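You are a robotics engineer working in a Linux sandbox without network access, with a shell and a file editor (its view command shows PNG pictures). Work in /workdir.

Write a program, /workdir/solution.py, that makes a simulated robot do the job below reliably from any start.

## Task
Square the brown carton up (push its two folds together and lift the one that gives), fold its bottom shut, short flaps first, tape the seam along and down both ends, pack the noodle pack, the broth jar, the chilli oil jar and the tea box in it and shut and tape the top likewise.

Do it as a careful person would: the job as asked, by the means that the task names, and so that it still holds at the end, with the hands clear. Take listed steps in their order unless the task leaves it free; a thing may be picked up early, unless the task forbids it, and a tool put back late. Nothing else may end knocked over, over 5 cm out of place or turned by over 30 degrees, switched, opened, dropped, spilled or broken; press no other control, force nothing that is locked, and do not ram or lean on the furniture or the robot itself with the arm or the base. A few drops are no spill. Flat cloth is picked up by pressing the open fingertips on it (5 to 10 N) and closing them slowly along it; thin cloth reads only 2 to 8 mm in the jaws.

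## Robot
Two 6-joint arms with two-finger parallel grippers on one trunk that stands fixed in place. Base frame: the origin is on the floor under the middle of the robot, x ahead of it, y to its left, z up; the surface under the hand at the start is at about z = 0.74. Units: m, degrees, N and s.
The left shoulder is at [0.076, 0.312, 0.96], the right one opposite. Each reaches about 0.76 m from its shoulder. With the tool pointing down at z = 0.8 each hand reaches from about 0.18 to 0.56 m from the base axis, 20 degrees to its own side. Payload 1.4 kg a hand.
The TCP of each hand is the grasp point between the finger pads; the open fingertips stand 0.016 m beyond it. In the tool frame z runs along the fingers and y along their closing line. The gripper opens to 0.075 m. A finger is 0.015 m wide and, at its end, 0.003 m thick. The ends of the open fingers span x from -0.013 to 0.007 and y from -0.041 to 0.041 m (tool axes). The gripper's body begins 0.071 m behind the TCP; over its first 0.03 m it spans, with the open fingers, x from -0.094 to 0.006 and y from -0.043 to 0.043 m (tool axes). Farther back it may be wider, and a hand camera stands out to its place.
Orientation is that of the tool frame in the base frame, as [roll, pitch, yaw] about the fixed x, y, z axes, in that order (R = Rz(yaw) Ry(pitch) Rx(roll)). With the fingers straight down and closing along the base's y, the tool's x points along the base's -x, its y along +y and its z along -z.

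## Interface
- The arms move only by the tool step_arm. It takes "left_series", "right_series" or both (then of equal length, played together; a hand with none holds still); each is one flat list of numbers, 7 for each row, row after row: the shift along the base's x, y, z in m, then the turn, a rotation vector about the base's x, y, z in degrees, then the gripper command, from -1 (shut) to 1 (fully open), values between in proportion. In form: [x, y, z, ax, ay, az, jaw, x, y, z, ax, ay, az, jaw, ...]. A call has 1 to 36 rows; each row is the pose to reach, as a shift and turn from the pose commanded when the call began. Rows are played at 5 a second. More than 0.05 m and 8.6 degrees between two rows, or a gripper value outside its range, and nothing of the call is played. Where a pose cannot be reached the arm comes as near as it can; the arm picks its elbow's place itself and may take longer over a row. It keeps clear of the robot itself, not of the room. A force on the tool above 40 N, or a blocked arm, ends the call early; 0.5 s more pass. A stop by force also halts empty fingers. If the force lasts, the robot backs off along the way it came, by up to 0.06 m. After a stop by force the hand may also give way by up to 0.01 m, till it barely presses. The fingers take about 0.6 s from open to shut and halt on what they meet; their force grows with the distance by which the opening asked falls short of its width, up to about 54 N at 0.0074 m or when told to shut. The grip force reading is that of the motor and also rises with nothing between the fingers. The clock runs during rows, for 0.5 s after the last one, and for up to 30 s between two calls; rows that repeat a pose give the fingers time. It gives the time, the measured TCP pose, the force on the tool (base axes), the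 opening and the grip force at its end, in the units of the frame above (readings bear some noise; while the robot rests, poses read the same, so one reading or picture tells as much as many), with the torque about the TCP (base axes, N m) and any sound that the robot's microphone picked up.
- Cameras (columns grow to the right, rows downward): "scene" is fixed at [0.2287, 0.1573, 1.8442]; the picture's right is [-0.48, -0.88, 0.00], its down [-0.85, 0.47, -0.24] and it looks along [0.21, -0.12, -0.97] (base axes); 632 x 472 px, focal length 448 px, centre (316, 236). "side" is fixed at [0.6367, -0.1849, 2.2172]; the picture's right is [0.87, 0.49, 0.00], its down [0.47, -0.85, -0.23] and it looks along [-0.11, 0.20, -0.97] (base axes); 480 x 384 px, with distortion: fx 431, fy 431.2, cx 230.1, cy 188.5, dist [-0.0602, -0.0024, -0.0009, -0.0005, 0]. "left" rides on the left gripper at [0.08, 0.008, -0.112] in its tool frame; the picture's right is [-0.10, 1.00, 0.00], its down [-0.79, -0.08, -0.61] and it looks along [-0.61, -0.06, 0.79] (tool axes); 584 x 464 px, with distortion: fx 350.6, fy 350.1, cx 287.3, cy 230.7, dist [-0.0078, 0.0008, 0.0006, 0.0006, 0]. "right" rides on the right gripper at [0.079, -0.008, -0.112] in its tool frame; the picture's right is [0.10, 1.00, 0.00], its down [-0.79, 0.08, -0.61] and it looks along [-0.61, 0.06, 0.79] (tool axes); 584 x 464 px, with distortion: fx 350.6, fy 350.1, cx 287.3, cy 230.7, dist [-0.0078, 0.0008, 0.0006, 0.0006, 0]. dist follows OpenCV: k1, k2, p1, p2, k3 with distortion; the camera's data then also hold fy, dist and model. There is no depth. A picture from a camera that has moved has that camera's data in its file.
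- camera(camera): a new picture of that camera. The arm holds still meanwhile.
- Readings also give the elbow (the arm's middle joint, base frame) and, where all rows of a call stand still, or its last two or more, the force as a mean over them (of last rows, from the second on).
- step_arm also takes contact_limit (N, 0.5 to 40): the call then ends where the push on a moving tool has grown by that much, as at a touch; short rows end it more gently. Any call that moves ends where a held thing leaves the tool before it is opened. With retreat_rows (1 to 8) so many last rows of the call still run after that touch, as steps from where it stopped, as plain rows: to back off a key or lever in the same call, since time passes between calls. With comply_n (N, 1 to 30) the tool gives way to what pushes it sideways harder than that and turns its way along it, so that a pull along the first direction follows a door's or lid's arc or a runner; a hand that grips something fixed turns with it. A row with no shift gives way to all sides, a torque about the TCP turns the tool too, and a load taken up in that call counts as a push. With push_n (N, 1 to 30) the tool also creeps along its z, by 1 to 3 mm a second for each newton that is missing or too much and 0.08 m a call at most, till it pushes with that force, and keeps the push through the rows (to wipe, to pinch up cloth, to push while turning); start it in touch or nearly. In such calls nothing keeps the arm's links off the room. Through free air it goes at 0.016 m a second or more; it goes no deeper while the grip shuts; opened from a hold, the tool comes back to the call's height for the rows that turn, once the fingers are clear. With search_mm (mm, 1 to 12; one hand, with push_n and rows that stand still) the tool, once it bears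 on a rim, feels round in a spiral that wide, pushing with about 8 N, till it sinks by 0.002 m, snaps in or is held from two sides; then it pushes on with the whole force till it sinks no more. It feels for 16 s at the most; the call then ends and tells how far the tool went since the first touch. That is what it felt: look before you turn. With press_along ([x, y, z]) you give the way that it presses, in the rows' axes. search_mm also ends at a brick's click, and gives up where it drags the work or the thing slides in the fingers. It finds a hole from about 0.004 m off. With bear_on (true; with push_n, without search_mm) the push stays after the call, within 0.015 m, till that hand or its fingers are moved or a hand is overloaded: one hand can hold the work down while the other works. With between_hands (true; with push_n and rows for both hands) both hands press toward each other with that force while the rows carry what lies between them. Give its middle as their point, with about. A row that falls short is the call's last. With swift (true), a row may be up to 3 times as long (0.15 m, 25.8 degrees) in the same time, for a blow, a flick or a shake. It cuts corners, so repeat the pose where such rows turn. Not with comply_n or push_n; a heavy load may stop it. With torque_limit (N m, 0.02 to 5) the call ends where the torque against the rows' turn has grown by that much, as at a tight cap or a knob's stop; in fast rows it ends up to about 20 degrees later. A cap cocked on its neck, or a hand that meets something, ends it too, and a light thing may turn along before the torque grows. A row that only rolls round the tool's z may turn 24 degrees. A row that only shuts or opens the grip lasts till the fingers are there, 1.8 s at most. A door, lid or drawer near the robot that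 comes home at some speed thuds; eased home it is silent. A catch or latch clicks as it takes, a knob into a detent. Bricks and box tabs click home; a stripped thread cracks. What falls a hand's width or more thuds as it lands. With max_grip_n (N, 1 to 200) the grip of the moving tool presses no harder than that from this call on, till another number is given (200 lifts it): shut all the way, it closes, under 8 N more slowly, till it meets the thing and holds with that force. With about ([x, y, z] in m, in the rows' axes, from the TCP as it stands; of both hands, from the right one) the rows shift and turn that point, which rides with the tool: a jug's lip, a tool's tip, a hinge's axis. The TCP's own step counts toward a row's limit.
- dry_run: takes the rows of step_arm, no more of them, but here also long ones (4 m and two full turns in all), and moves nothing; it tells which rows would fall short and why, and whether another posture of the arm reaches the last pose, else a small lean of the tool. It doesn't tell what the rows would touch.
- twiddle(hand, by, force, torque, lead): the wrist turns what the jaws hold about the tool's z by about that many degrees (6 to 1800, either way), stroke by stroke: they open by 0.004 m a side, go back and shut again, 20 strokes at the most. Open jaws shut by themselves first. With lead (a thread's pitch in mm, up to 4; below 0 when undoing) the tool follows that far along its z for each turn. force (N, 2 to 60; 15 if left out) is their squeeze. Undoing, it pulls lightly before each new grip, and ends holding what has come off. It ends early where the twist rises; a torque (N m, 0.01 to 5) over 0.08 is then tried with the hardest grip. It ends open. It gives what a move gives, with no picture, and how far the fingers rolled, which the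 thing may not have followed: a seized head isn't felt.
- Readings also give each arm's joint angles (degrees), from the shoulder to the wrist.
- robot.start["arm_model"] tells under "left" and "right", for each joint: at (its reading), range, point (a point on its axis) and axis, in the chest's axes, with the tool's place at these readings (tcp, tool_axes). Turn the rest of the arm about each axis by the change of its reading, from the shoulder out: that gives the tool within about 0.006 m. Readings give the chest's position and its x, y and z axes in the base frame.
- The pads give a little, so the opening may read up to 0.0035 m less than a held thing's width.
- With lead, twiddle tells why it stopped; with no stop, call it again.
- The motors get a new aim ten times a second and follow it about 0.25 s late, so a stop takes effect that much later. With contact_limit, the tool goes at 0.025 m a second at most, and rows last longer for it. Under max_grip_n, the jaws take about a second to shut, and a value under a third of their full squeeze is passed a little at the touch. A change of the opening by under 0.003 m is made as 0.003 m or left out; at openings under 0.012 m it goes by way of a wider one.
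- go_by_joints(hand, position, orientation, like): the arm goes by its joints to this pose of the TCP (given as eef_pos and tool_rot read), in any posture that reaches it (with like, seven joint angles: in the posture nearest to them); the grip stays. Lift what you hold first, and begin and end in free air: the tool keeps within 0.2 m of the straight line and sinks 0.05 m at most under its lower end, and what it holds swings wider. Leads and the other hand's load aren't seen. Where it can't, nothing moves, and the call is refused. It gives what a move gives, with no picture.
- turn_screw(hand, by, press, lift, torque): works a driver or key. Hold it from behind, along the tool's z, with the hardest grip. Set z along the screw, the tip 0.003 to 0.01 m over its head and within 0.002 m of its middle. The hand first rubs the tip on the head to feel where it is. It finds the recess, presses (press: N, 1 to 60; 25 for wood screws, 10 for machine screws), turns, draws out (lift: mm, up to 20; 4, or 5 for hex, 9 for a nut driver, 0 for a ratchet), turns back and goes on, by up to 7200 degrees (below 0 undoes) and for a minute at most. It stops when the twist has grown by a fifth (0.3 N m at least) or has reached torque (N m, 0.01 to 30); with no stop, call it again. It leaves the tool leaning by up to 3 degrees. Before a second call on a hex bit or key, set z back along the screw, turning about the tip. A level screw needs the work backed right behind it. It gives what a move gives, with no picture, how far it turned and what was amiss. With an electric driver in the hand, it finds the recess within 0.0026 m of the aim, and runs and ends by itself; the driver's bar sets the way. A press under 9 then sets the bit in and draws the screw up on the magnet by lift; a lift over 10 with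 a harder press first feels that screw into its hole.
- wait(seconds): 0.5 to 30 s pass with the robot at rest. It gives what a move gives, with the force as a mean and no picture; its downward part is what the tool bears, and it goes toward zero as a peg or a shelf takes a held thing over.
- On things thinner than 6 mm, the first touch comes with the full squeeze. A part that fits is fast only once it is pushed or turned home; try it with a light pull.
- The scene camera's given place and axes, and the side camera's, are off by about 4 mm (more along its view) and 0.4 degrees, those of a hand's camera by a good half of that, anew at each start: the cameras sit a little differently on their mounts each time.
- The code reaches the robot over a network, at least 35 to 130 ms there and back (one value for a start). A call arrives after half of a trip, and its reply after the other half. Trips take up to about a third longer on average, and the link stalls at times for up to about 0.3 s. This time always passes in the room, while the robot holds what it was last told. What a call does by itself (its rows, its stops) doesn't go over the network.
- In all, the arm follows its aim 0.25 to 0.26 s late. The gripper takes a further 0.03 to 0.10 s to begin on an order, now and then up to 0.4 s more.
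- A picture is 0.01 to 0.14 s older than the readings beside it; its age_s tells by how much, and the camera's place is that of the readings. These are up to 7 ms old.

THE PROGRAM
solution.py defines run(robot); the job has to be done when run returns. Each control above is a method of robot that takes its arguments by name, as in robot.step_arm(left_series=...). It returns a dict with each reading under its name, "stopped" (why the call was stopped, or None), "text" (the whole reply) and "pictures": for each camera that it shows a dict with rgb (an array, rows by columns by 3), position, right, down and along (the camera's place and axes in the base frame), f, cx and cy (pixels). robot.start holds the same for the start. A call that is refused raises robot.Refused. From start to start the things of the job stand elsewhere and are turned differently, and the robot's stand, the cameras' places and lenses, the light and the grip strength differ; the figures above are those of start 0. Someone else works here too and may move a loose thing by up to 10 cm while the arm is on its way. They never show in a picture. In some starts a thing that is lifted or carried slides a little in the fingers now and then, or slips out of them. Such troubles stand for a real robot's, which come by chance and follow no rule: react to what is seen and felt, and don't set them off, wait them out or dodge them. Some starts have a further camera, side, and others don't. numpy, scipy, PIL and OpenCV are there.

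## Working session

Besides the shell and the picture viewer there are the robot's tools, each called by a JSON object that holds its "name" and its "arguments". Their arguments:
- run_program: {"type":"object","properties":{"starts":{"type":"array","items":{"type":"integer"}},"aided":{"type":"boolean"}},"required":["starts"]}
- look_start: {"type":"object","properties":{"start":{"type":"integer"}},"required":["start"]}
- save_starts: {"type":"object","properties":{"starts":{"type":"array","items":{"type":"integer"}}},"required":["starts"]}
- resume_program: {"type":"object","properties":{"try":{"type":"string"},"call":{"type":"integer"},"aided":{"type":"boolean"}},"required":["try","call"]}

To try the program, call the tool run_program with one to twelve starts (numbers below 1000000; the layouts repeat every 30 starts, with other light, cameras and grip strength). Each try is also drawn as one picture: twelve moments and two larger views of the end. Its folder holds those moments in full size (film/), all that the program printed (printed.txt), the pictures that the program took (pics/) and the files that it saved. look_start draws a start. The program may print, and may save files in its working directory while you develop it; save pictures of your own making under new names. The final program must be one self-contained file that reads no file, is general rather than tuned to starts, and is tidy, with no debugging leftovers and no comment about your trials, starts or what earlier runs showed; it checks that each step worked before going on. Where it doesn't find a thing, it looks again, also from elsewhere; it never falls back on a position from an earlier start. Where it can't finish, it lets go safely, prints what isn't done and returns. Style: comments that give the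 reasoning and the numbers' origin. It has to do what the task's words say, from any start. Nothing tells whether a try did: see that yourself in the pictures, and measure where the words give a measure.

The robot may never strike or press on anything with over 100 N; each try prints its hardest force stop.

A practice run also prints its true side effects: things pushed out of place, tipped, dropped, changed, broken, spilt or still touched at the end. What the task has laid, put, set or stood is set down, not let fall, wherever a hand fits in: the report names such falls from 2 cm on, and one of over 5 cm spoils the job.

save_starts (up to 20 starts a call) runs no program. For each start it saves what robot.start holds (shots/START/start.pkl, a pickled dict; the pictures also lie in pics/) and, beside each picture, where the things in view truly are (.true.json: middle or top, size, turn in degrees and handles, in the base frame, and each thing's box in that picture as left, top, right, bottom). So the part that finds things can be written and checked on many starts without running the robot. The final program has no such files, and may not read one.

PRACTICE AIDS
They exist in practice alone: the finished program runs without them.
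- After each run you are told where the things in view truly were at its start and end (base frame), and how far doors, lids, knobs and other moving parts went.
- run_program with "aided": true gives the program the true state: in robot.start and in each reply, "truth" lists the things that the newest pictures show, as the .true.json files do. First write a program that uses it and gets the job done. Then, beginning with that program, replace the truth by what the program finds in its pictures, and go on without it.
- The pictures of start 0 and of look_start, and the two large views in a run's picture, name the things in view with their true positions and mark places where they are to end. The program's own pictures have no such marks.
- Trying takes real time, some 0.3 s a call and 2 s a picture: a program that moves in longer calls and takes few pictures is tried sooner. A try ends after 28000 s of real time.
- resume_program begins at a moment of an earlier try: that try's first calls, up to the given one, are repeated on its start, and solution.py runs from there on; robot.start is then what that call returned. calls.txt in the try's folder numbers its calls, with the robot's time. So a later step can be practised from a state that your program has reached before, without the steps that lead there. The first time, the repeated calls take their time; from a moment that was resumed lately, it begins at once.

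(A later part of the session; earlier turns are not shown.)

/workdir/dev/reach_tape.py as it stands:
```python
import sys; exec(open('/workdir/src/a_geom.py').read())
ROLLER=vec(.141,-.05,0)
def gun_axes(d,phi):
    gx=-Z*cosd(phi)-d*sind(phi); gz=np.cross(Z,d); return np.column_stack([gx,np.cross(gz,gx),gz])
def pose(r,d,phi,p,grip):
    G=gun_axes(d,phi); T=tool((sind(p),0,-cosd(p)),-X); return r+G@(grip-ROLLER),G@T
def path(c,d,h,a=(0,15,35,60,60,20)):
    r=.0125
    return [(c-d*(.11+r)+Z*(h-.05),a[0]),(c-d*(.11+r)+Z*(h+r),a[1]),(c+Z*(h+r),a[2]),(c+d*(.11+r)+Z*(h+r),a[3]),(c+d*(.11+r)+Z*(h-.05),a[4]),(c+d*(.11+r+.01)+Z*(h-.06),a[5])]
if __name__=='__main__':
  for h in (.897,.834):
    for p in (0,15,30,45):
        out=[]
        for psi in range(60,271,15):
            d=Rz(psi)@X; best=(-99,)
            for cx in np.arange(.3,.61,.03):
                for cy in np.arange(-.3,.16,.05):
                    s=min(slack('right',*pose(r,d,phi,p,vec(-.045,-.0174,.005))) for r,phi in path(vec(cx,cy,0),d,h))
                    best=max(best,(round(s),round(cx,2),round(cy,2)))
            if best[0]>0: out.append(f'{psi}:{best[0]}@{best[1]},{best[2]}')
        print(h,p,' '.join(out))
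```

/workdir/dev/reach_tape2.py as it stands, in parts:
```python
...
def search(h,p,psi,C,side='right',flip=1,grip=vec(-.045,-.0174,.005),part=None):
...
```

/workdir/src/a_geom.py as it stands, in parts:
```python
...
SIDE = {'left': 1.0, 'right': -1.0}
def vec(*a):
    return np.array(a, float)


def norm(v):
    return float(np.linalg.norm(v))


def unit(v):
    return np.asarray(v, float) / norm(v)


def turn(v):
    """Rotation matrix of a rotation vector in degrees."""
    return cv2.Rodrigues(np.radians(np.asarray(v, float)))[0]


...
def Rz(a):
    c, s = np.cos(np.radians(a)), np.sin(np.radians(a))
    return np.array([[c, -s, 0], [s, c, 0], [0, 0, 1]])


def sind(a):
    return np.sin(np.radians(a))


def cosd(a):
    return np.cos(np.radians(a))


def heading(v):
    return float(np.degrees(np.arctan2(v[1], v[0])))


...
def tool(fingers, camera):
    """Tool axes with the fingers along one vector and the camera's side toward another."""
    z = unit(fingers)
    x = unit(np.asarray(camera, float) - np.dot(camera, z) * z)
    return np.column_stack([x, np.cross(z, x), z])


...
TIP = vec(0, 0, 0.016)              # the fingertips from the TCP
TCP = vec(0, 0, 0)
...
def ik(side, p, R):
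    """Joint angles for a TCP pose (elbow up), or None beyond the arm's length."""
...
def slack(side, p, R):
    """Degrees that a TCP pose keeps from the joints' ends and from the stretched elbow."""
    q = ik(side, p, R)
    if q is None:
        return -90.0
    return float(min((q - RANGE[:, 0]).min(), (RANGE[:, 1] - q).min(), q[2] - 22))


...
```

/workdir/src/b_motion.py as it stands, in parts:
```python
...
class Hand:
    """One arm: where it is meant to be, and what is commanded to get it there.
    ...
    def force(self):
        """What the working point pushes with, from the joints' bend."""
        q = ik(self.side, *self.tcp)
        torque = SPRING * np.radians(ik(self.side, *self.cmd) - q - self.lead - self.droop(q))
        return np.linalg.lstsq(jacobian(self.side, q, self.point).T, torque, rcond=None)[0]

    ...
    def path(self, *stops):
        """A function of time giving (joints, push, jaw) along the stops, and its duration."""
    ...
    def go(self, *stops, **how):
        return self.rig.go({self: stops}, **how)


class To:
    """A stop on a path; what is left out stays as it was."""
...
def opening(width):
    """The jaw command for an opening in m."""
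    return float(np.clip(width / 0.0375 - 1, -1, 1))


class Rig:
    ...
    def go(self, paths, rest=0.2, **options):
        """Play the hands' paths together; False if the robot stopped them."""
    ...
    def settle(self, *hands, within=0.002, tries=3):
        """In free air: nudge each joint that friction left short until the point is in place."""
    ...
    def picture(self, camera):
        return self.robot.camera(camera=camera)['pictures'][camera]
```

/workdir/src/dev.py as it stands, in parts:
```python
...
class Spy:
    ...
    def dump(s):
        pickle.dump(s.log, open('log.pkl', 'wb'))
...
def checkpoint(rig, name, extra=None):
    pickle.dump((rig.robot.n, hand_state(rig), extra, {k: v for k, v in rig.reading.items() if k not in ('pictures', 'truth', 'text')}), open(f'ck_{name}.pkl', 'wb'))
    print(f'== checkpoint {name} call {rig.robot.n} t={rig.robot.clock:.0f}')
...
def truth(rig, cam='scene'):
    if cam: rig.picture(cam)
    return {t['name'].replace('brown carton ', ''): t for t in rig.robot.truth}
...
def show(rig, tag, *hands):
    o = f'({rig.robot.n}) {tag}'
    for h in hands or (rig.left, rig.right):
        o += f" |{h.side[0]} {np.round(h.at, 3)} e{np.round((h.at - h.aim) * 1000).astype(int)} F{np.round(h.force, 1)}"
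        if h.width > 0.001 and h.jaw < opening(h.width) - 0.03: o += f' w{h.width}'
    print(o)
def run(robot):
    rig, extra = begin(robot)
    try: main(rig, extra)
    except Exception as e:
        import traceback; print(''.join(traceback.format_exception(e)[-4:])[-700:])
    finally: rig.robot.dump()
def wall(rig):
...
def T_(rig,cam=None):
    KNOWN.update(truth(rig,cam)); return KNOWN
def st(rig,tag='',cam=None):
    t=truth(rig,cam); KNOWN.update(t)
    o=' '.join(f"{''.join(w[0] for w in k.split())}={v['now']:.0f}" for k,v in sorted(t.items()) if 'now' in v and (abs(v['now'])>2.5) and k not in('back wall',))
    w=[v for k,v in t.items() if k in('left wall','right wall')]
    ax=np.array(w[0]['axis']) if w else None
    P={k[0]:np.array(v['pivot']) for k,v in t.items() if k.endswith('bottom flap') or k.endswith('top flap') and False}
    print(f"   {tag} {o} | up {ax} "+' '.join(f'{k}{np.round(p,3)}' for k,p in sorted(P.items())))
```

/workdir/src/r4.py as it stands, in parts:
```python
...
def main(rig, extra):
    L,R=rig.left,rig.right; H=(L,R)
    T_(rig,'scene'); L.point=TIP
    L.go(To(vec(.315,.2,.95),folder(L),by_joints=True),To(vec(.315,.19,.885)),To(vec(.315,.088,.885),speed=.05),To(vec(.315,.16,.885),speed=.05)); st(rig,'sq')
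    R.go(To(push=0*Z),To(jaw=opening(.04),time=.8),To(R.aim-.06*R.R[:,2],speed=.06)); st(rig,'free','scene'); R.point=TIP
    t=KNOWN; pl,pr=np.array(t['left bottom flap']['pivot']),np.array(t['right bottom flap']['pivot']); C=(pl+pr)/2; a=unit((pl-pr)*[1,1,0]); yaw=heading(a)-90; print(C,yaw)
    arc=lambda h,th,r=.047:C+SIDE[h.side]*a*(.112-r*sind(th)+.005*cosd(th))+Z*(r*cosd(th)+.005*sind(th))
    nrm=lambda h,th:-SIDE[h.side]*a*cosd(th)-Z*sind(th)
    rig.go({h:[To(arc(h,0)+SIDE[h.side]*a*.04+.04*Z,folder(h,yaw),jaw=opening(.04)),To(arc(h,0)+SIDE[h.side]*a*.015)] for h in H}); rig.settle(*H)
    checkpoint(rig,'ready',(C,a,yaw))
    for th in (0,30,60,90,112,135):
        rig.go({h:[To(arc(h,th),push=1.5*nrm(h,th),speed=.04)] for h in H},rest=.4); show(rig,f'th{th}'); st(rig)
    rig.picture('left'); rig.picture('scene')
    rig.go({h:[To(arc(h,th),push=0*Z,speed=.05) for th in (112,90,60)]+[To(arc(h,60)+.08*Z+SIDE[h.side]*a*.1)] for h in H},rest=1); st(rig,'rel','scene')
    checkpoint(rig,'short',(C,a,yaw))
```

{"name": "resume_program", "arguments": {"try": "runs/020_start0", "call": 88, "aided": true}}

```text
start 0: the program ran to its end; ended at 224 s after 17 calls; force stops 0; side effects: none; picture: runs/022_start0/film.png
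truly, at the start (base frame, m): brown carton middle [0.494, 0.032, 0.742], turned -79.0 degrees; noodle pack middle [0.526, 0.315, 0.761], turned 98.0 degrees; brown carton inside top [0.455, 0.024, 0.813], turned -79.0 degrees; broth jar middle [0.611, -0.252, 0.773], turned -84.0 degrees; chilli oil jar middle [0.682, -0.185, 0.769], turned -12.0 degrees; tea box middle [0.739, 0.296, 0.77], turned -172.0 degrees; red tape gun middle [0.588, -0.437, 0.769], turned -8.0 degrees; brown carton right bottom flap middle [0.453, -0.16, 0.744], turned to -0.0 degrees (shut 90.0, open 0.0); brown carton back bottom flap middle [0.441, -0.121, 0.751], turned to 0.0 degrees (shut 90.0, open 0.0)
truly, at the end (base frame, m): brown carton middle [0.28, -0.002, 0.856], turned -87.0 degrees; noodle pack middle [0.526, 0.315, 0.761], turned 98.0 degrees; brown carton inside top [0.351, 0.001, 0.896], turned -87.0 degrees; broth jar middle [0.611, -0.252, 0.773], turned -84.0 degrees; chilli oil jar middle [0.682, -0.185, 0.769], turned -12.0 degrees; tea box middle [0.739, 0.296, 0.77], turned -172.0 degrees; brown carton right bottom flap middle [0.357, -0.111, 0.933], turned to 12.7 degrees (shut 90.0, open 0.0); brown carton left bottom flap middle [0.346, 0.096, 0.933], turned to 12.9 degrees (shut 90.0, open 0.0); brown carton right wall middle [0.356, -0.119, 0.856], turned to 83.0 degrees (shut 90.0, open 0.0); brown carton left wall middle [0.347, 0.104, 0.856], turned to 83.0 degrees (shut 90.0, open 0.0); brown carton front bottom flap middle [0.28, -0.002, 0.938], turned to 0.6 degrees (shut 90.0, open 0.0); brown carton back bottom flap middle [0.425, -0.013, 0.938], turned to -3.2 degrees (shut 90.0, open 0.0); brown carton right top flap middle [0.356, -0.119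, 0.779], turned to 0.6 degrees (shut 90.0, open 0.0); brown carton back wall middle [0.423, -0.013, 0.856], turned to 97.0 degrees (shut 90.0, open 0.0); brown carton left top flap middle [0.347, 0.104, 0.779], turned to -0.3 degrees (shut 90.0, open 0.0); brown carton back top flap middle [0.422, -0.013, 0.775], turned to 1.4 degrees (shut 90.0, open 0.0)
truly, parts that move: brown carton right bottom flap turns from 90 (shut) to 0 (open) degrees: -0 at the start, -0 to 29.1 on the way, 12.7 at the end; brown carton back bottom flap turns from 90 (shut) to 0 (open) degrees: 0 at the start, -3.8 to 0 on the way, -3.2 at the end; brown carton back wall turns from 90 (shut) to 0 (open) degrees: 110.4 at the start, 92.2 to 110.4 on the way, 97 at the end; brown carton right wall turns from 90 (shut) to 0 (open) degrees: 69.6 at the start, 69.6 to 87.8 on the way, 83 at the end; brown carton front bottom flap turns from 90 (shut) to 0 (open) degrees: 0.6 at the start, 0.6 to 0.6 on the way, 0.6 at the end; brown carton back top flap turns from 90 (shut) to 0 (open) degrees: 0.1 at the start, 0.1 to 1.4 on the way, 1.4 at the end; brown carton right top flap turns from 90 (shut) to 0 (open) degrees: 0.6 at the start, 0.6 to 0.6 on the way, 0.6 at the end; brown carton left bottom flap turns from 90 (shut) to 0 (open) degrees: 1.3 at the start, 1.3 to 30.1 on the way, 12.9 at the end
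   sq bbf=-4 lw=87 rw=87 | up [0.03 0.   1.  ] b[ 0.423 -0.007  0.902] f[0.28  0.002 0.906] l[0.354 0.109 0.9  ] r[ 0.35  -0.114  0.9  ]
   free bbf=-3 lw=87 rw=87 | up [0. 0. 1.] b[ 0.42  -0.007  0.902] f[0.277 0.002 0.902] l[0.349 0.109 0.898] r[ 0.348 -0.114  0.898]
[ 0.3485 -0.0025  0.898 ] -0.2569300245035038
== checkpoint ready call 95 t=210
(96) th0 |l [0.349 0.112 0.946] e[ 0 -2  1] F[-0.5 -0.5  0.3] |r [ 0.349 -0.116  0.946] e[1 3 1] F[-0.6  0.   0.1]
    bbf=-3 lbf=4 lw=87 rbf=5 rw=87 | up [0. 0. 1.] b[ 0.421 -0.007  0.902] f[0.277 0.    0.902] l[0.35  0.108 0.898] r[ 0.349 -0.115  0.898]
(97) th30 |l [0.348 0.097 0.941] e[0 6 0] F[-0.9 -2.8 -1.1] |r [ 0.351 -0.104  0.94 ] e[ 3 -9 -1] F[-1.7  3.1 -0.3]
    bbf=-3 lbf=17 lw=88 rbf=16 rw=88 | up [0. 0. 1.] b[ 0.421 -0.007  0.902] f[ 0.278 -0.001  0.902] l[0.35  0.108 0.898] r[ 0.349 -0.116  0.898]
(98) th60 |l [0.343 0.098 0.922] e[-6 27 -4] F[ 0.7 -6.4 -3.1] |r [ 0.342 -0.105  0.921] e[ -6 -29  -5] F[-0.4  6.5 -2.4]
    bbf=-3 lbf=24 lw=88 rbf=22 rw=88 | up [0. 0. 1.] b[ 0.421 -0.007  0.902] f[ 0.277 -0.001  0.902] l[0.35  0.108 0.898] r[ 0.349 -0.116  0.898]
(99) th90 |l [0.34  0.106 0.902] e[-9 43 -1] F[-0.8 -8.5 -5.8] |r [ 0.338 -0.112  0.902] e[-11 -44  -1] F[-0.9  8.5 -6.1]
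    bbf=-3 lbf=28 lw=88 rbf=27 rw=88 | up [0. 0. 1.] b[ 0.421 -0.007  0.902] f[ 0.277 -0.001  0.902] l[0.35  0.108 0.898] r[ 0.349 -0.116  0.898]
(100) th112 |l [0.34  0.108 0.896] e[-9 44 11] F[  0.   -8.3 -12.4] |r [ 0.337 -0.115  0.895] e[-11 -46  10] F[ -0.6   7.9 -11.6]
    bbf=-3 lbf=30 lw=88 rbf=29 rw=88 | up [0. 0. 1.] b[ 0.421 -0.007  0.902] f[ 0.277 -0.001  0.902] l[0.35  0.108 0.898] r[ 0.349 -0.116  0.898]
(101) th135 |l [0.34  0.108 0.895] e[-8 35 27] F[  2.1  -9.  -20.7] |r [ 0.338 -0.115  0.894] e[-10 -37  26] F[  2.5   8.8 -21. ]
    bbf=-3 lbf=28 lw=88 rbf=26 rw=88 | up [0. 0. 1.] b[ 0.422 -0.007  0.902] f[ 0.278 -0.001  0.902] l[0.35  0.108 0.898] r[ 0.349 -0.116  0.898]
   rel bbf=-3 lbf=13 lw=83 rbf=13 rw=83 | up [0. 0. 1.] b[ 0.423 -0.013  0.902] f[ 0.28  -0.002  0.902] l[0.347 0.104 0.898] r[ 0.356 -0.119  0.898]
== checkpoint short call 105 t=224
```

```bash
cd /workdir && cat > src/r5.py <<'EOF'
def folder(h,yaw=0,lam=25):
    s=SIDE[h.side]; return Rz(yaw)@tool(-cosd(lam)*Z-s*sind(lam)*Y,s*Y)
def main(rig, extra):
    L,R=rig.left,rig.right; H=(L,R); C,a,yaw=extra; T_(rig,'scene')
    arc=lambda h,th,r=.054:C+SIDE[h.side]*a*(.112-r*sind(th)+.005*cosd(th))+Z*(r*cosd(th)+.005*sind(th))
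    nrm=lambda h,th:-SIDE[h.side]*a*cosd(th)-Z*sind(th)
    rig.go({h:[To(arc(h,0)+SIDE[h.side]*a*.01,folder(h,yaw,35))] for h in H})
    F=2; last=0
    for th in (15,30,45,60,75,90,105,120,135,135):
        rig.go({h:[To(arc(h,th),folder(h,yaw,35-th/9),push=F*nrm(h,th),speed=.04)] for h in H},rest=.2); show(rig,f'th{th}'); st(rig)
        F=np.clip(np.mean([h.force@nrm(h,th) for h in H])+.5,1,10)
    rig.picture('left'); rig.picture('scene')
    rig.go({h:[To(arc(h,th),push=f*nrm(h,th),speed=.05) for th,f in ((112,2),(90,0),(60,0))]+[To(arc(h,60)+.08*Z+SIDE[h.side]*a*.1)] for h in H},rest=1); st(rig,'rel','scene')
    checkpoint(rig,'short',(C,a,yaw))
EOF
./mk r5.py 022 ready; python3 dev/stub.py | tail -1
```

```text
resume 022_start0 95
== checkpoint short call 111 t=210
```

{"name": "resume_program", "arguments": {"try": "runs/022_start0", "call": 95, "aided": true}}

```text
start 0: the program ran to its end; ended at 228 s after 16 calls; force stops 0; side effects: none; picture: runs/023_start0/film.png
truly, at the start (base frame, m): brown carton middle [0.494, 0.032, 0.742], turned -79.0 degrees; noodle pack middle [0.526, 0.315, 0.761], turned 98.0 degrees; brown carton inside top [0.455, 0.024, 0.813], turned -79.0 degrees; broth jar middle [0.611, -0.252, 0.773], turned -84.0 degrees; chilli oil jar middle [0.682, -0.185, 0.769], turned -12.0 degrees; tea box middle [0.739, 0.296, 0.77], turned -172.0 degrees; red tape gun middle [0.588, -0.437, 0.769], turned -8.0 degrees; brown carton right bottom flap middle [0.453, -0.16, 0.744], turned to -0.0 degrees (shut 90.0, open 0.0); brown carton back bottom flap middle [0.441, -0.121, 0.751], turned to 0.0 degrees (shut 90.0, open 0.0)
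truly, at the end (base frame, m): brown carton middle [0.282, -0.002, 0.856], turned -88.0 degrees; noodle pack middle [0.526, 0.315, 0.761], turned 98.0 degrees; brown carton inside top [0.354, 0.001, 0.896], turned -88.0 degrees; broth jar middle [0.611, -0.252, 0.773], turned -84.0 degrees; chilli oil jar middle [0.682, -0.185, 0.769], turned -12.0 degrees; tea box middle [0.739, 0.296, 0.77], turned -172.0 degrees; brown carton left bottom flap middle [0.351, 0.074, 0.903], turned to 81.5 degrees (shut 90.0, open 0.0); brown carton right bottom flap middle [0.358, -0.079, 0.904], turned to 80.9 degrees (shut 90.0, open 0.0); brown carton left wall middle [0.351, 0.109, 0.856], turned to 87.3 degrees (shut 90.0, open 0.0); brown carton right wall middle [0.358, -0.115, 0.856], turned to 87.3 degrees (shut 90.0, open 0.0); brown carton front bottom flap middle [0.282, -0.002, 0.938], turned to -1.3 degrees (shut 90.0, open 0.0); brown carton back bottom flap middle [0.428, -0.004, 0.938], turned to -3.3 degrees (shut 90.0, open 0.0); brown carton left top flap middle [0.351, 0.109, 0.779], turned to -0.3 degrees (shut 90.0, open 0.0); brown carton right top flap middle [0.357, -0.114, 0.779], turned to 0.6 degrees (shut 90.0, open 0.0); brown carton back wall middle [0.426, -0.004, 0.856], turned to 92.7 degrees (shut 90.0, open 0.0); brown carton front top flap middle [0.283, -0.002, 0.775], turned to 0.1 degrees (shut 90.0, open 0.0)
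truly, parts that move: brown carton right bottom flap turns from 90 (shut) to 0 (open) degrees: -0 at the start, -0 to 149.8 on the way, 80.9 at the end; brown carton back bottom flap turns from 90 (shut) to 0 (open) degrees: 0 at the start, -3.9 to 0 on the way, -3.3 at the end; brown carton back wall turns from 90 (shut) to 0 (open) degrees: 110.4 at the start, 92.7 to 110.4 on the way, 92.7 at the end; brown carton right wall turns from 90 (shut) to 0 (open) degrees: 69.6 at the start, 69.6 to 87.3 on the way, 87.3 at the end; brown carton front bottom flap turns from 90 (shut) to 0 (open) degrees: 0.6 at the start, -3.5 to 0.6 on the way, -1.3 at the end; brown carton back top flap turns from 90 (shut) to 0 (open) degrees: 0.1 at the start, 0.1 to 1.1 on the way, 1.1 at the end; brown carton right top flap turns from 90 (shut) to 0 (open) degrees: 0.6 at the start, 0.6 to 0.6 on the way, 0.6 at the end; brown carton left bottom flap turns from 90 (shut) to 0 (open) degrees: 1.3 at the start, 1.3 to 149.7 on the way, 81.5 at the end
]
    bbf=-3 lbf=17 lw=86 rbf=16 rw=86 | up [0. 0. 1.] b[ 0.424 -0.005  0.902] f[ 0.28  -0.001  0.902] l[0.348 0.109 0.898] r[ 0.356 -0.115  0.898]
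(100) th45 |l [0.345 0.086 0.933] e[-4 12 -6] F[-0.7 -5.5 -2.1] |r [ 0.344 -0.094  0.932] e[ -5 -15  -8] F[-1.6  5.4 -1.5]
    bbf=-3 lbf=34 lw=86 rbf=30 rw=86 | up [0. 0. 1.] b[ 0.424 -0.005  0.902] f[ 0.28  -0.001  0.902] l[0.348 0.109 0.898] r[ 0.356 -0.115  0.898]
(101) th60 |l [0.344 0.076 0.924] e[-5 10 -6] F[-0.2 -4.6 -4.1] |r [ 0.344 -0.083  0.922] e[ -4 -12  -7] F[-0.7  4.5 -3.4]
    bbf=-3 lbf=54 lw=86 rbf=52 rw=86 | up [0. 0. 1.] b[ 0.424 -0.005  0.902] f[ 0.28  -0.001  0.902] l[0.348 0.109 0.898] r[ 0.356 -0.115  0.898]
(102) th75 |l [0.345 0.071 0.916] e[-4 12 -1] F[ 0.5 -4.4 -7.6] |r [ 0.345 -0.077  0.913] e[ -3 -13  -4] F[-0.4  3.3 -5.9]
    bbf=-3 lbf=66 lw=86 rbf=69 rw=86 | up [0. 0. 1.] b[ 0.426 -0.005  0.902] f[ 0.282 -0.001  0.902] l[0.35  0.109 0.898] r[ 0.358 -0.115  0.898]
(103) th90 |l [0.346 0.07  0.911] e[-3 14  8] F[  1.1  -4.  -14.2] |r [ 0.346 -0.076  0.91 ] e[ -3 -16   7] F[  2.    3.8 -14.2]
    bbf=-4 fbf=-4 lbf=73 lw=86 rbf=74 rw=86 | up [0. 0. 1.] b[ 0.427 -0.005  0.902] f[ 0.283 -0.001  0.902] l[0.351 0.109 0.898] r[ 0.359 -0.115  0.898]
(104) th105 |l [0.335 0.074 0.865] e[-14  18 -24] F[ 0.6  2.2 -1. ] |r [ 0.333 -0.078  0.864] e[-15 -17 -25] F[ 1.2 -2.6 -0.3]
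    bbf=-3 lbf=150 lw=87 rbf=150 rw=87 | up [0. 0. 1.] b[ 0.426 -0.004  0.902] f[ 0.283 -0.002  0.902] l[0.351 0.109 0.898] r[ 0.358 -0.115  0.898]
(105) th120 |l [0.347 0.063 0.867] e[-2  3 -8] F[-0.1  1.4  2.1] |r [ 0.343 -0.069  0.865] e[ -6  -4 -11] F[ 0.6 -1.6  2.8]
    bbf=-3 lbf=140 lw=87 rbf=142 rw=87 | up [0. 0. 1.] b[ 0.426 -0.004  0.902] f[ 0.283 -0.002  0.902] l[0.351 0.109 0.898] r[ 0.358 -0.115  0.898]
(106) th135 |l [0.349 0.064 0.863] e[ 1 -4 -1] F[ 0.4  1.2 -0.3] |r [ 0.35  -0.068  0.865] e[2 5 1] F[-0.9 -2.2 -0. ]
    bbf=-3 lbf=142 lw=87 rbf=139 rw=87 | up [0. 0. 1.] b[ 0.426 -0.004  0.902] f[ 0.283 -0.002  0.902] l[0.351 0.109 0.898] r[ 0.358 -0.115  0.898]
(107) th135 |l [0.35  0.064 0.862] e[ 1 -4 -1] F[ 0.1  1.9 -0.3] |r [ 0.35  -0.069  0.863] e[2 4 0] F[-0.2 -2.2 -0.5]
    bbf=-3 lbf=142 lw=87 rbf=141 rw=87 | up [0. 0. 1.] b[ 0.426 -0.004  0.902] f[ 0.283 -0.002  0.902] l[0.351 0.109 0.898] r[ 0.358 -0.115  0.898]
   rel bbf=-3 lbf=82 lw=87 rbf=81 rw=87 | up [0. 0. 1.] b[ 0.426 -0.004  0.902] f[ 0.282 -0.002  0.902] l[0.351 0.109 0.898] r[ 0.357 -0.115  0.898]
== checkpoint short call 111 t=228
```

```bash
cd /workdir
cat > dev/reach_tape3.py <<'EOF'
import sys; sys.path.insert(0,'/workdir/dev')
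from reach_tape2 import *
xs=np.arange(.34,.59,.04); ys=np.arange(.1,-.26,-.05)
C=np.array([[x,y,0] for x in xs for y in ys])
for p in (0,15):
  print('p',p,'cols y',ys.round(2))
  M={psi:np.minimum(*[search(h,p,psi,C,flip=-1,grip=vec(-.05,-.0174,.004)) for h in (.903,.838)]).reshape(len(xs),-1) for psi in (105,120,135,150,165)}
  for i,x in enumerate(xs): print(f'{x:.2f}',' | '.join(' '.join(f'{max(v,-1):2.0f}' for v in M[k][i]) for k in M))
EOF
python3 dev/reach_tape3.py
```

```text
p 0 cols y [ 0.1   0.05  0.   -0.05 -0.1  -0.15 -0.2  -0.25]
0.34 -1 -1 10  4  4  9  7 -1 | 21 20 15 14 11  3 -1 -1 | 24 23 15  7 -1 -1 -1 -1 | 16  8  0 -1 -1 -1 -1 -1 |  1 -1 -1 -1 -1 -1 -1 -1
0.38 -1 -1 16 11 11 12  8  0 | 21 23 22 20 11  3 -1 -1 | 27 22 14  6 -1 -1 -1 -1 | 15  7 -1 -1 -1 -1 -1 -1 |  0 -1 -1 -1 -1 -1 -1 -1
0.42 -1 -1 22 18 18 18 10  2 | 19 25 23 20 12  4 -1 -1 | 30 22 14  6 -1 -1 -1 -1 | 15  7 -1 -1 -1 -1 -1 -1 |  0 -1 -1 -1 -1 -1 -1 -1
0.46 -1 -1 24 23 22 20 12  5 | 13 27 26 21 13  6 -1 -1 | 32 23 15  7 -1 -1 -1 -1 | 16  8 -0 -1 -1 -1 -1 -1 |  1 -1 -1 -1 -1 -1 -1 -1
0.50 -1 -1 16 25 24 22 15  8 | -1 31 29 23 15  8  0 -1 | 33 24 16  8  0 -1 -1 -1 | 17  9  1 -1 -1 -1 -1 -1 |  3 -1 -1 -1 -1 -1 -1 -1
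0.54 -1 -1 -1 28 27 26 18 12 | -1 35 33 26 18 10  3 -1 | 35 26 18 10  3 -1 -1 -1 | 18 11  3 -1 -1 -1 -1 -1 | -1 -1 -1 -1 -1 -1 -1 -1
0.58 -1 -1 -1 27 31 30 22 16 | -1 27 38 29 21 14  7  1 | 38 28 20 13  6 -1 -1 -1 |  7 13  6 -1 -1 -1 -1 -1 | -1 -1 -1 -1 -1 -1 -1 -1
p 15 cols y [ 0.1   0.05  0.   -0.05 -0.1  -0.15 -0.2  -0.25]
0.34 -1 -1 -1  8  8  8  9 10 | -1  6 14 14 13 13 12 12 | 23 23 22 20 19 17 15  9 | 33 32 29 25 19  9  6  5 | 24 19 14  8 -1 -1 -1 -1
0.38 -1 -1 -1 11 12 12 14 15 | -1 13 18 18 18 18 19 19 | 27 27 27 26 25 24 15  4 | 38 32 26 20 15  5 -1 -1 | 22 16 10  4 -1 -1  1 -1
0.42 -1 -1 -1 14 15 17 19 21 | -1 14 22 23 23 24 25 22 | 31 32 32 32 26 20 14  2 | 37 30 23 17 11  3 -1 -1 | 21 14  7  1 -1 -1 -1 -1
0.46 -1 -1 -1 18 19 21 23 26 | -1 10 26 27 28 30 26 19 | 36 36 37 31 24 17 11  3 | 36 29 22 15  8  1 -1 -1 | 20 13  7 -1 -1 -1 -1 -1
0.50 -1 -1 -1  6 23 25 28 31 | -1 -1 30 32 33 33 26 19 | 40 41 38 30 23 17 10  3 | 32 28 21 15  8  1 -1 -1 | -1 -1  7  0 -1 -1 -1 -1
0.54 -1 -1 -1 -1 27 29 32 36 | -1 -1 34 36 38 33 26 20 | 36 45 38 31 24 17 11  4 | -1 18 22 15  9  2 -1 -1 | -1 -1 -1 -1 -1 -1 -1 -1
0.58 -1 -1 -1 -1 23 33 36 39 | -1 -1 27 40 42 35 28 22 | 11 26 33 32 25 19 13  7 | -1 -1 -1 -1 -1 -1 -1 -1 | -1 -1 -1 -1 -1 -1 -1 -1
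```

```bash
cd /workdir && cat >> src/dev.py <<'EOF'
def boxpose(rig,end='bottom'):
    """centre of the hinge rectangle at the given end (z = long flaps' hinge), and direction right wall -> left wall"""
    t=truth(rig,None); P={k.split()[0]:np.array(v['pivot']) for k,v in t.items() if k.endswith(end+' flap')}
    A={k.split()[0]:np.array(v['axis']) for k,v in t.items() if k.endswith(end+' flap')}
    if 'left' in P and 'right' in P: C=(P['left']+P['right'])/2+.004*Z; a=unit((P['left']-P['right'])*[1,1,0])
    else:
        C=(P['front']+P['back'])/2; a=unit(A['front']*[1,1,0]); a=a*np.sign(a[1])
    return C,a
EOF
cat > src/r6.py <<'EOF'
def lean(out,lam,cam=None,extra=0*Z):
    return tool(-Z-np.tan(np.radians(lam))*out-extra,out if cam is None else cam)
def main(rig, extra):
    L,R=rig.left,rig.right; H=(L,R); T_(rig,'scene'); C,a=boxpose(rig); sg=lambda h:SIDE[h.side]
    rig.go({h:[To(C+sg(h)*a*.14-.035*Z,lean(sg(h)*a,35),jaw=opening(.05))] for h in H}); rig.settle(*H)
    rig.go({h:[To(C+sg(h)*a*.116-.035*Z,speed=.04),To(push=-3*sg(h)*a)] for h in H})
    C1=vec(.41,-.02,C[2]); st_=[(C+(C1-C)*k,Rz(k*(135-heading(a)))@a) for k in (.33,.66,1)]
    rig.go({h:[To(c+sg(h)*b*.116-.033*Z,lean(sg(h)*b,35),push=-3*sg(h)*b,spin=15) for c,b in st_] for h in H}); show(rig,'moved'); st(rig)
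    b=st_[-1][1]
    rig.go({h:[To(push=0*Z),To(C1+sg(h)*b*.14-.03*Z,speed=.05),To(C1+sg(h)*b*.17+.08*Z)] for h in H}); st(rig,'','scene')
    C,d=boxpose(rig); n=np.cross(d,Z); print(C,heading(d))
    arc=lambda h,th,r=.054:C+sg(h)*n*(.072-r*sind(th)+.005*cosd(th))+Z*(r*cosd(th)+.005*sind(th))
    nrm=lambda h,th:-sg(h)*n*cosd(th)-Z*sind(th)
    ori=lambda h,th:lean(n,25-th/9,d,.55*d) if h is L else lean(-n,40-th/9)
    rig.go({h:[To(C+sg(h)*(n*.13+d*.12)+.07*Z,ori(h,0),jaw=-1 if h is L else opening(.04)),To(arc(h,0)+sg(h)*n*.04),To(arc(h,0)+sg(h)*n*.012)] for h in H}); rig.settle(*H)
    checkpoint(rig,'long0',(C,d,n))
    F=2
    for th in (15,30,45,60,75,90,90):
        rig.go({h:[To(arc(h,th),ori(h,th),push=F*nrm(h,th),speed=.04)] for h in H},rest=.2); show(rig,f'th{th}'); st(rig)
        F=np.clip(np.mean([h.force@nrm(h,th) for h in H])+1,1,14)
    rig.picture('scene')
    rig.go({h:[To(arc(h,th),push=f*nrm(h,th),speed=.05) for th,f in ((70,2),(50,0),(25,0))]+[To(arc(h,25)+.03*Z+sg(h)*n*.07)] for h in H},rest=1); st(rig,'rel','scene')
    checkpoint(rig,'long',(C,d,n))
EOF
./mk r6.py 023 short; python3 dev/stub.py | tail -2
```

```text
resume 023_start0 111
<run_path>.Stuck: the right arm does not reach [ 0.467 -0.109  0.869]
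```

```bash
cd /workdir && python3 - <<'EOF'
p='src/r6.py'; s=open(p).read()
s=s.replace("st_=[(C+(C1-C)*k,Rz(k*(135-heading(a)))@a) for k in (.33,.66,1)]","st_=[(C+(C1-C)*k,Rz(k*(135-heading(a)))@a) for k in (.33,.66,1)]")
s=s.replace("rig.go({h:[To(C+sg(h)*a*.14-.035*Z,lean(sg(h)*a,35),","ends=lambda h,a:turn(-a*(25 if h is R else 0))@lean(sg(h)*a,30)\n    rig.go({h:[To(C+sg(h)*a*.14-.035*Z,ends(h,a),")
s=s.replace("lean(sg(h)*b,35),push","ends(h,b),push")
open(p,'w').write(s)
EOF
./mk r6.py 023 short; python3 dev/stub.py | tail -2
```

```text
resume 023_start0 111
<run_path>.Stuck: the right arm does not reach [ 0.484 -0.104  0.869]
```

```bash
cd /workdir && sed -i 's/vec(.41,-.02,C\[2\])/vec(.42,-.04,C[2])/; s/k\*(135-heading/k*(120-heading/' src/r6.py && cat >> dev/stub.py <<'EOF'
EOF
python3 - <<'EOF'
p='/workdir/src/dev.py'; s=open(p).read()
s+='''
SLACK=[]
_j=Hand.joints
def _joints(self,p,R):
    SLACK.append((round(slack(self.side,p-R@self.point,R)),self.side[0],self.rig.robot.n)); return _j(self,p,R)
Hand.joints=_joints
def slacks(lim=12):
    o={}
    for s,h,n in SLACK:
        if s<lim: o[(n,h)]=min(s,o.get((n,h),99))
    print('slack',' '.join(f'{n}{h}:{s}' for (n,h),s in o.items()))
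'''
s=s.replace("    finally: rig.robot.dump()","    finally: rig.robot.dump(); slacks()")
open(p,'w').write(s)
p='/workdir/src/r6.py'; s=open(p).read()
s=s.replace("C,d=boxpose(rig); n=np.cross(d,Z)","C,d=boxpose(rig)\n    if norm(C-C1)>.04: C,d=C1,b\n    n=np.cross(d,Z)")
open(p,'w').write(s)
EOF
./mk r6.py 023 short; python3 dev/stub.py | tail -2
```

```text
resume 023_start0 111

slack 117r:7 118r:-2
```

```bash
cd /workdir && cat > dev/g.py <<'EOF'
exec(open('/workdir/src/a_geom.py').read())
np.set_printoptions(precision=3,suppress=True,linewidth=200)
def lean(out,lam,cam=None,extra=0*Z):
    return tool(-Z-np.tan(np.radians(lam))*out-extra,out if cam is None else cam)
def Q(side,tip,R):
    q=ik(side,tip-R@TIP,R); return (round(slack(side,tip-R@TIP,R)),None if q is None else q.round())
EOF
python3 -c "
exec(open('dev/g.py').read())
C=vec(.42,-.04,.902); a=Rz(120)@X
for t in (0,10,25):
  for z in (-.035,.05,.08):
    print(t,z,Q('right',C-a*.14+z*Z,turn(-a*t)@lean(-a,30)),Q('right',C-a*.06+z*Z,turn(-a*t)@lean(-a,30)))
"
```

```text
0 -0.035 (2, array([  11.,   52.,   53.,   86.,   62., -111.])) (14, array([  21.,   44.,   67.,   74.,   60., -100.]))
0 0.05 (-90, None) (-7, array([  21.,   46.,   44.,   95.,   60., -100.]))
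0 0.08 (-90, None) (-20, array([  21.,   52.,   25.,  108.,   60., -100.]))
10 -0.035 (5, array([  10.,   40.,   74.,   68.,   59., -113.])) (17, array([  21.,   34.,   84.,   58.,   59., -101.]))
10 0.05 (1, array([  10.,   40.,   54.,   87.,   59., -113.])) (12, array([  21.,   32.,   68.,   76.,   59., -101.]))
10 0.08 (-8, array([  10.,   43.,   43.,   96.,   59., -113.])) (5, array([  21.,   33.,   59.,   83.,   59., -101.]))
25 -0.035 (3, array([   8.,   28.,   96.,   44.,   53., -115.])) (17, array([  19.,   22.,  106.,   33.,   56., -101.]))
25 0.05 (3, array([   8.,   24.,   82.,   62.,   53., -115.])) (17, array([  19.,   17.,   93.,   51.,   56., -101.]))
25 0.08 (3, array([   8.,   24.,   76.,   69.,   53., -115.])) (17, array([  19.,   17.,   87.,   58.,   56., -101.]))
```

```bash
cd /workdir
python3 - <<'EOF'
p='src/r6.py'; s=open(p).read()
i=s.index("    ends=lambda"); j=s.index("    n=np.cross(d,Z)")
s=s[:i]+'''    n=np.cross(a,Z); R.point=TCP; C1=vec(.40,.02,C[2])
    grab=lambda c,b:(c-np.cross(b,Z)*.072+.05*Z,lean(-b,5))
    p,Rp=grab(C,a); R.go(To(p+.05*Z,Rp,jaw=opening(.05)),To(p,speed=.06),To(jaw=-1,time=1.2),max_grip_n=20)
    st_=[(C+(C1-C)*k,Rz(k*(145-heading(a)))@a) for k in (.33,.66,1)]; b=st_[-1][1]
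    R.go(*[To(*grab(c,b),spin=20) for c,b in st_]); rig.settle(R); show(rig,'moved',R); st(rig)
    R.go(To(jaw=opening(.04),time=.8),To(R.aim+.045*Z,speed=.06)); R.point=TIP
    st(rig,'','scene'); C,d=boxpose(rig)
    if norm(C-C1)>.04: C,d=C1,b
'''+s[j:]
s=s.replace("lean(n,25-th/9,d,.55*d) if h is L else lean(-n,40-th/9)","lean(n,35-th/9,None,.3*d) if h is L else lean(-n,40-th/9)")
s=s.replace("jaw=-1 if h is L else opening(.04))","jaw=opening(.04))").replace("C+sg(h)*(n*.13+d*.12)+.07*Z","C+sg(h)*n*.13+.09*Z")
open(p,'w').write(s)
EOF
./mk r6.py 023 short; python3 dev/stub.py | tail -2
```

```text
resume 023_start0 111
== checkpoint long call 133 t=228
slack 112r:6 113r:11 117r:0 119l:-1 119r:3 123l:9 131l:9
```

```bash
cd /workdir && sed -i 's/lean(-b,5))/turn(-b*18)@lean(-b,0))/; s/None,.3\*d)/None,.6*d)/; s/C+sg(h)\*n\*.13+.09\*Z/C+sg(h)*n*.13+.07*Z/' src/r6.py && ./mk r6.py 023 short; python3 dev/stub.py | tail -2
```

```text
resume 023_start0 111
== checkpoint long call 131 t=228
slack 117l:2 121l:10 129l:9
```

{"name": "resume_program", "arguments": {"try": "runs/023_start0", "call": 111, "aided": true}}

```text
start 0: the program ran to its end; ended at 241 s after 7 calls; force stops 0; side effects: none; picture: runs/024_start0/film.png
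truly, at the start (base frame, m): brown carton middle [0.494, 0.032, 0.742], turned -79.0 degrees; noodle pack middle [0.526, 0.315, 0.761], turned 98.0 degrees; brown carton inside top [0.455, 0.024, 0.813], turned -79.0 degrees; broth jar middle [0.611, -0.252, 0.773], turned -84.0 degrees; chilli oil jar middle [0.682, -0.185, 0.769], turned -12.0 degrees; tea box middle [0.739, 0.296, 0.77], turned -172.0 degrees; red tape gun middle [0.588, -0.437, 0.769], turned -8.0 degrees; brown carton right bottom flap middle [0.453, -0.16, 0.744], turned to -0.0 degrees (shut 90.0, open 0.0); brown carton back bottom flap middle [0.441, -0.121, 0.751], turned to 0.0 degrees (shut 90.0, open 0.0)
truly, at the end (base frame, m): brown carton middle [0.346, -0.026, 0.856], turned -37.0 degrees; noodle pack middle [0.526, 0.315, 0.761], turned 98.0 degrees; brown carton inside top [0.389, 0.031, 0.896], turned -37.0 degrees; broth jar middle [0.611, -0.252, 0.773], turned -84.0 degrees; chilli oil jar middle [0.682, -0.185, 0.769], turned -12.0 degrees; tea box middle [0.739, 0.296, 0.77], turned -172.0 degrees; brown carton front bottom flap middle [0.345, -0.027, 0.938], turned to -1.4 degrees (shut 90.0, open 0.0); brown carton right bottom flap middle [0.454, -0.016, 0.904], turned to 80.4 degrees (shut 90.0, open 0.0); brown carton back bottom flap middle [0.439, 0.086, 0.938], turned to -3.2 degrees (shut 90.0, open 0.0); brown carton left bottom flap middle [0.33, 0.074, 0.904], turned to 81.2 degrees (shut 90.0, open 0.0); brown carton right wall middle [0.481, -0.039, 0.856], turned to 87.1 degrees (shut 90.0, open 0.0); brown carton left wall middle [0.303, 0.097, 0.856], turned to 87.1 degrees (shut 90.0, open 0.0); brown carton back wall middle [0.438, 0.084, 0.856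], turned to 92.9 degrees (shut 90.0, open 0.0); brown carton front top flap middle [0.346, -0.025, 0.775], turned to 0.9 degrees (shut 90.0, open 0.0); brown carton left top flap middle [0.303, 0.097, 0.779], turned to -0.3 degrees (shut 90.0, open 0.0); brown carton back top flap middle [0.437, 0.084, 0.775], turned to 1.3 degrees (shut 90.0, open 0.0)
truly, parts that move: brown carton right bottom flap turns from 90 (shut) to 0 (open) degrees: -0 at the start, -0 to 149.8 on the way, 80.4 at the end; brown carton back bottom flap turns from 90 (shut) to 0 (open) degrees: 0 at the start, -3.9 to 0 on the way, -3.2 at the end; brown carton left bottom flap turns from 90 (shut) to 0 (open) degrees: 1.5 at the start, 1.5 to 149.7 on the way, 81.2 at the end; brown carton left wall turns from 90 (shut) to 0 (open) degrees: 86.7 at the start, 86 to 87.3 on the way, 87.1 at the end; brown carton right wall turns from 90 (shut) to 0 (open) degrees: 86.7 at the start, 86 to 87.3 on the way, 87.1 at the end; brown carton front bottom flap turns from 90 (shut) to 0 (open) degrees: 0.6 at the start, -3.5 to 0.6 on the way, -1.4 at the end; brown carton left top flap turns from 90 (shut) to 0 (open) degrees: -0.3 at the start, -0.3 to -0.3 on the way, -0.3 at the end; brown carton right top flap turns from 90 (shut) to 0 (open) degrees: 0.6 at the start, 0.6 to 0.6 on the way, 0.6 at the end
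(116) moved |r [ 0.358 -0.04   0.952] e[ 0 -1  0] F[ 0.1  0.5 -0.2] w0.0029
    bbf=-3 lbf=81 lw=87 rbf=81 rw=87 | up [-0.11 -0.21  0.97] b[0.44  0.078 0.94 ] f[ 0.35  -0.029  0.906] l[0.306 0.092 0.924] r[ 0.485 -0.042  0.914]
    bbf=-3 lbf=81 lw=87 rbf=80 rw=87 | up [0. 0. 1.] b[0.438 0.084 0.902] f[ 0.346 -0.026  0.902] l[0.303 0.097 0.898] r[ 0.481 -0.039  0.898]
[0.392 0.029 0.902] 142.61854648756895
  File "solution.py", line 244, in sample
    q = self.joints(p0 + k * (p1 - p0), turn(k * rv) @ R0)
  File "solution.py", line 447, in _joints
    SLACK.append((round(slack(self.side,p-R@self.point,R)),self.side[0],self.rig.robot.n)); return _j(self,p,R)
                                                                                                   ~~^^^^^^^^^^
  File "solution.py", line 216, in joints
    raise Stuck(f'the {self.side} arm does not reach {np.round(p, 3)}')
<run_path>.Stuck: the left arm does not reach [0.468 0.128 0.966]

slack 118l:-2
```

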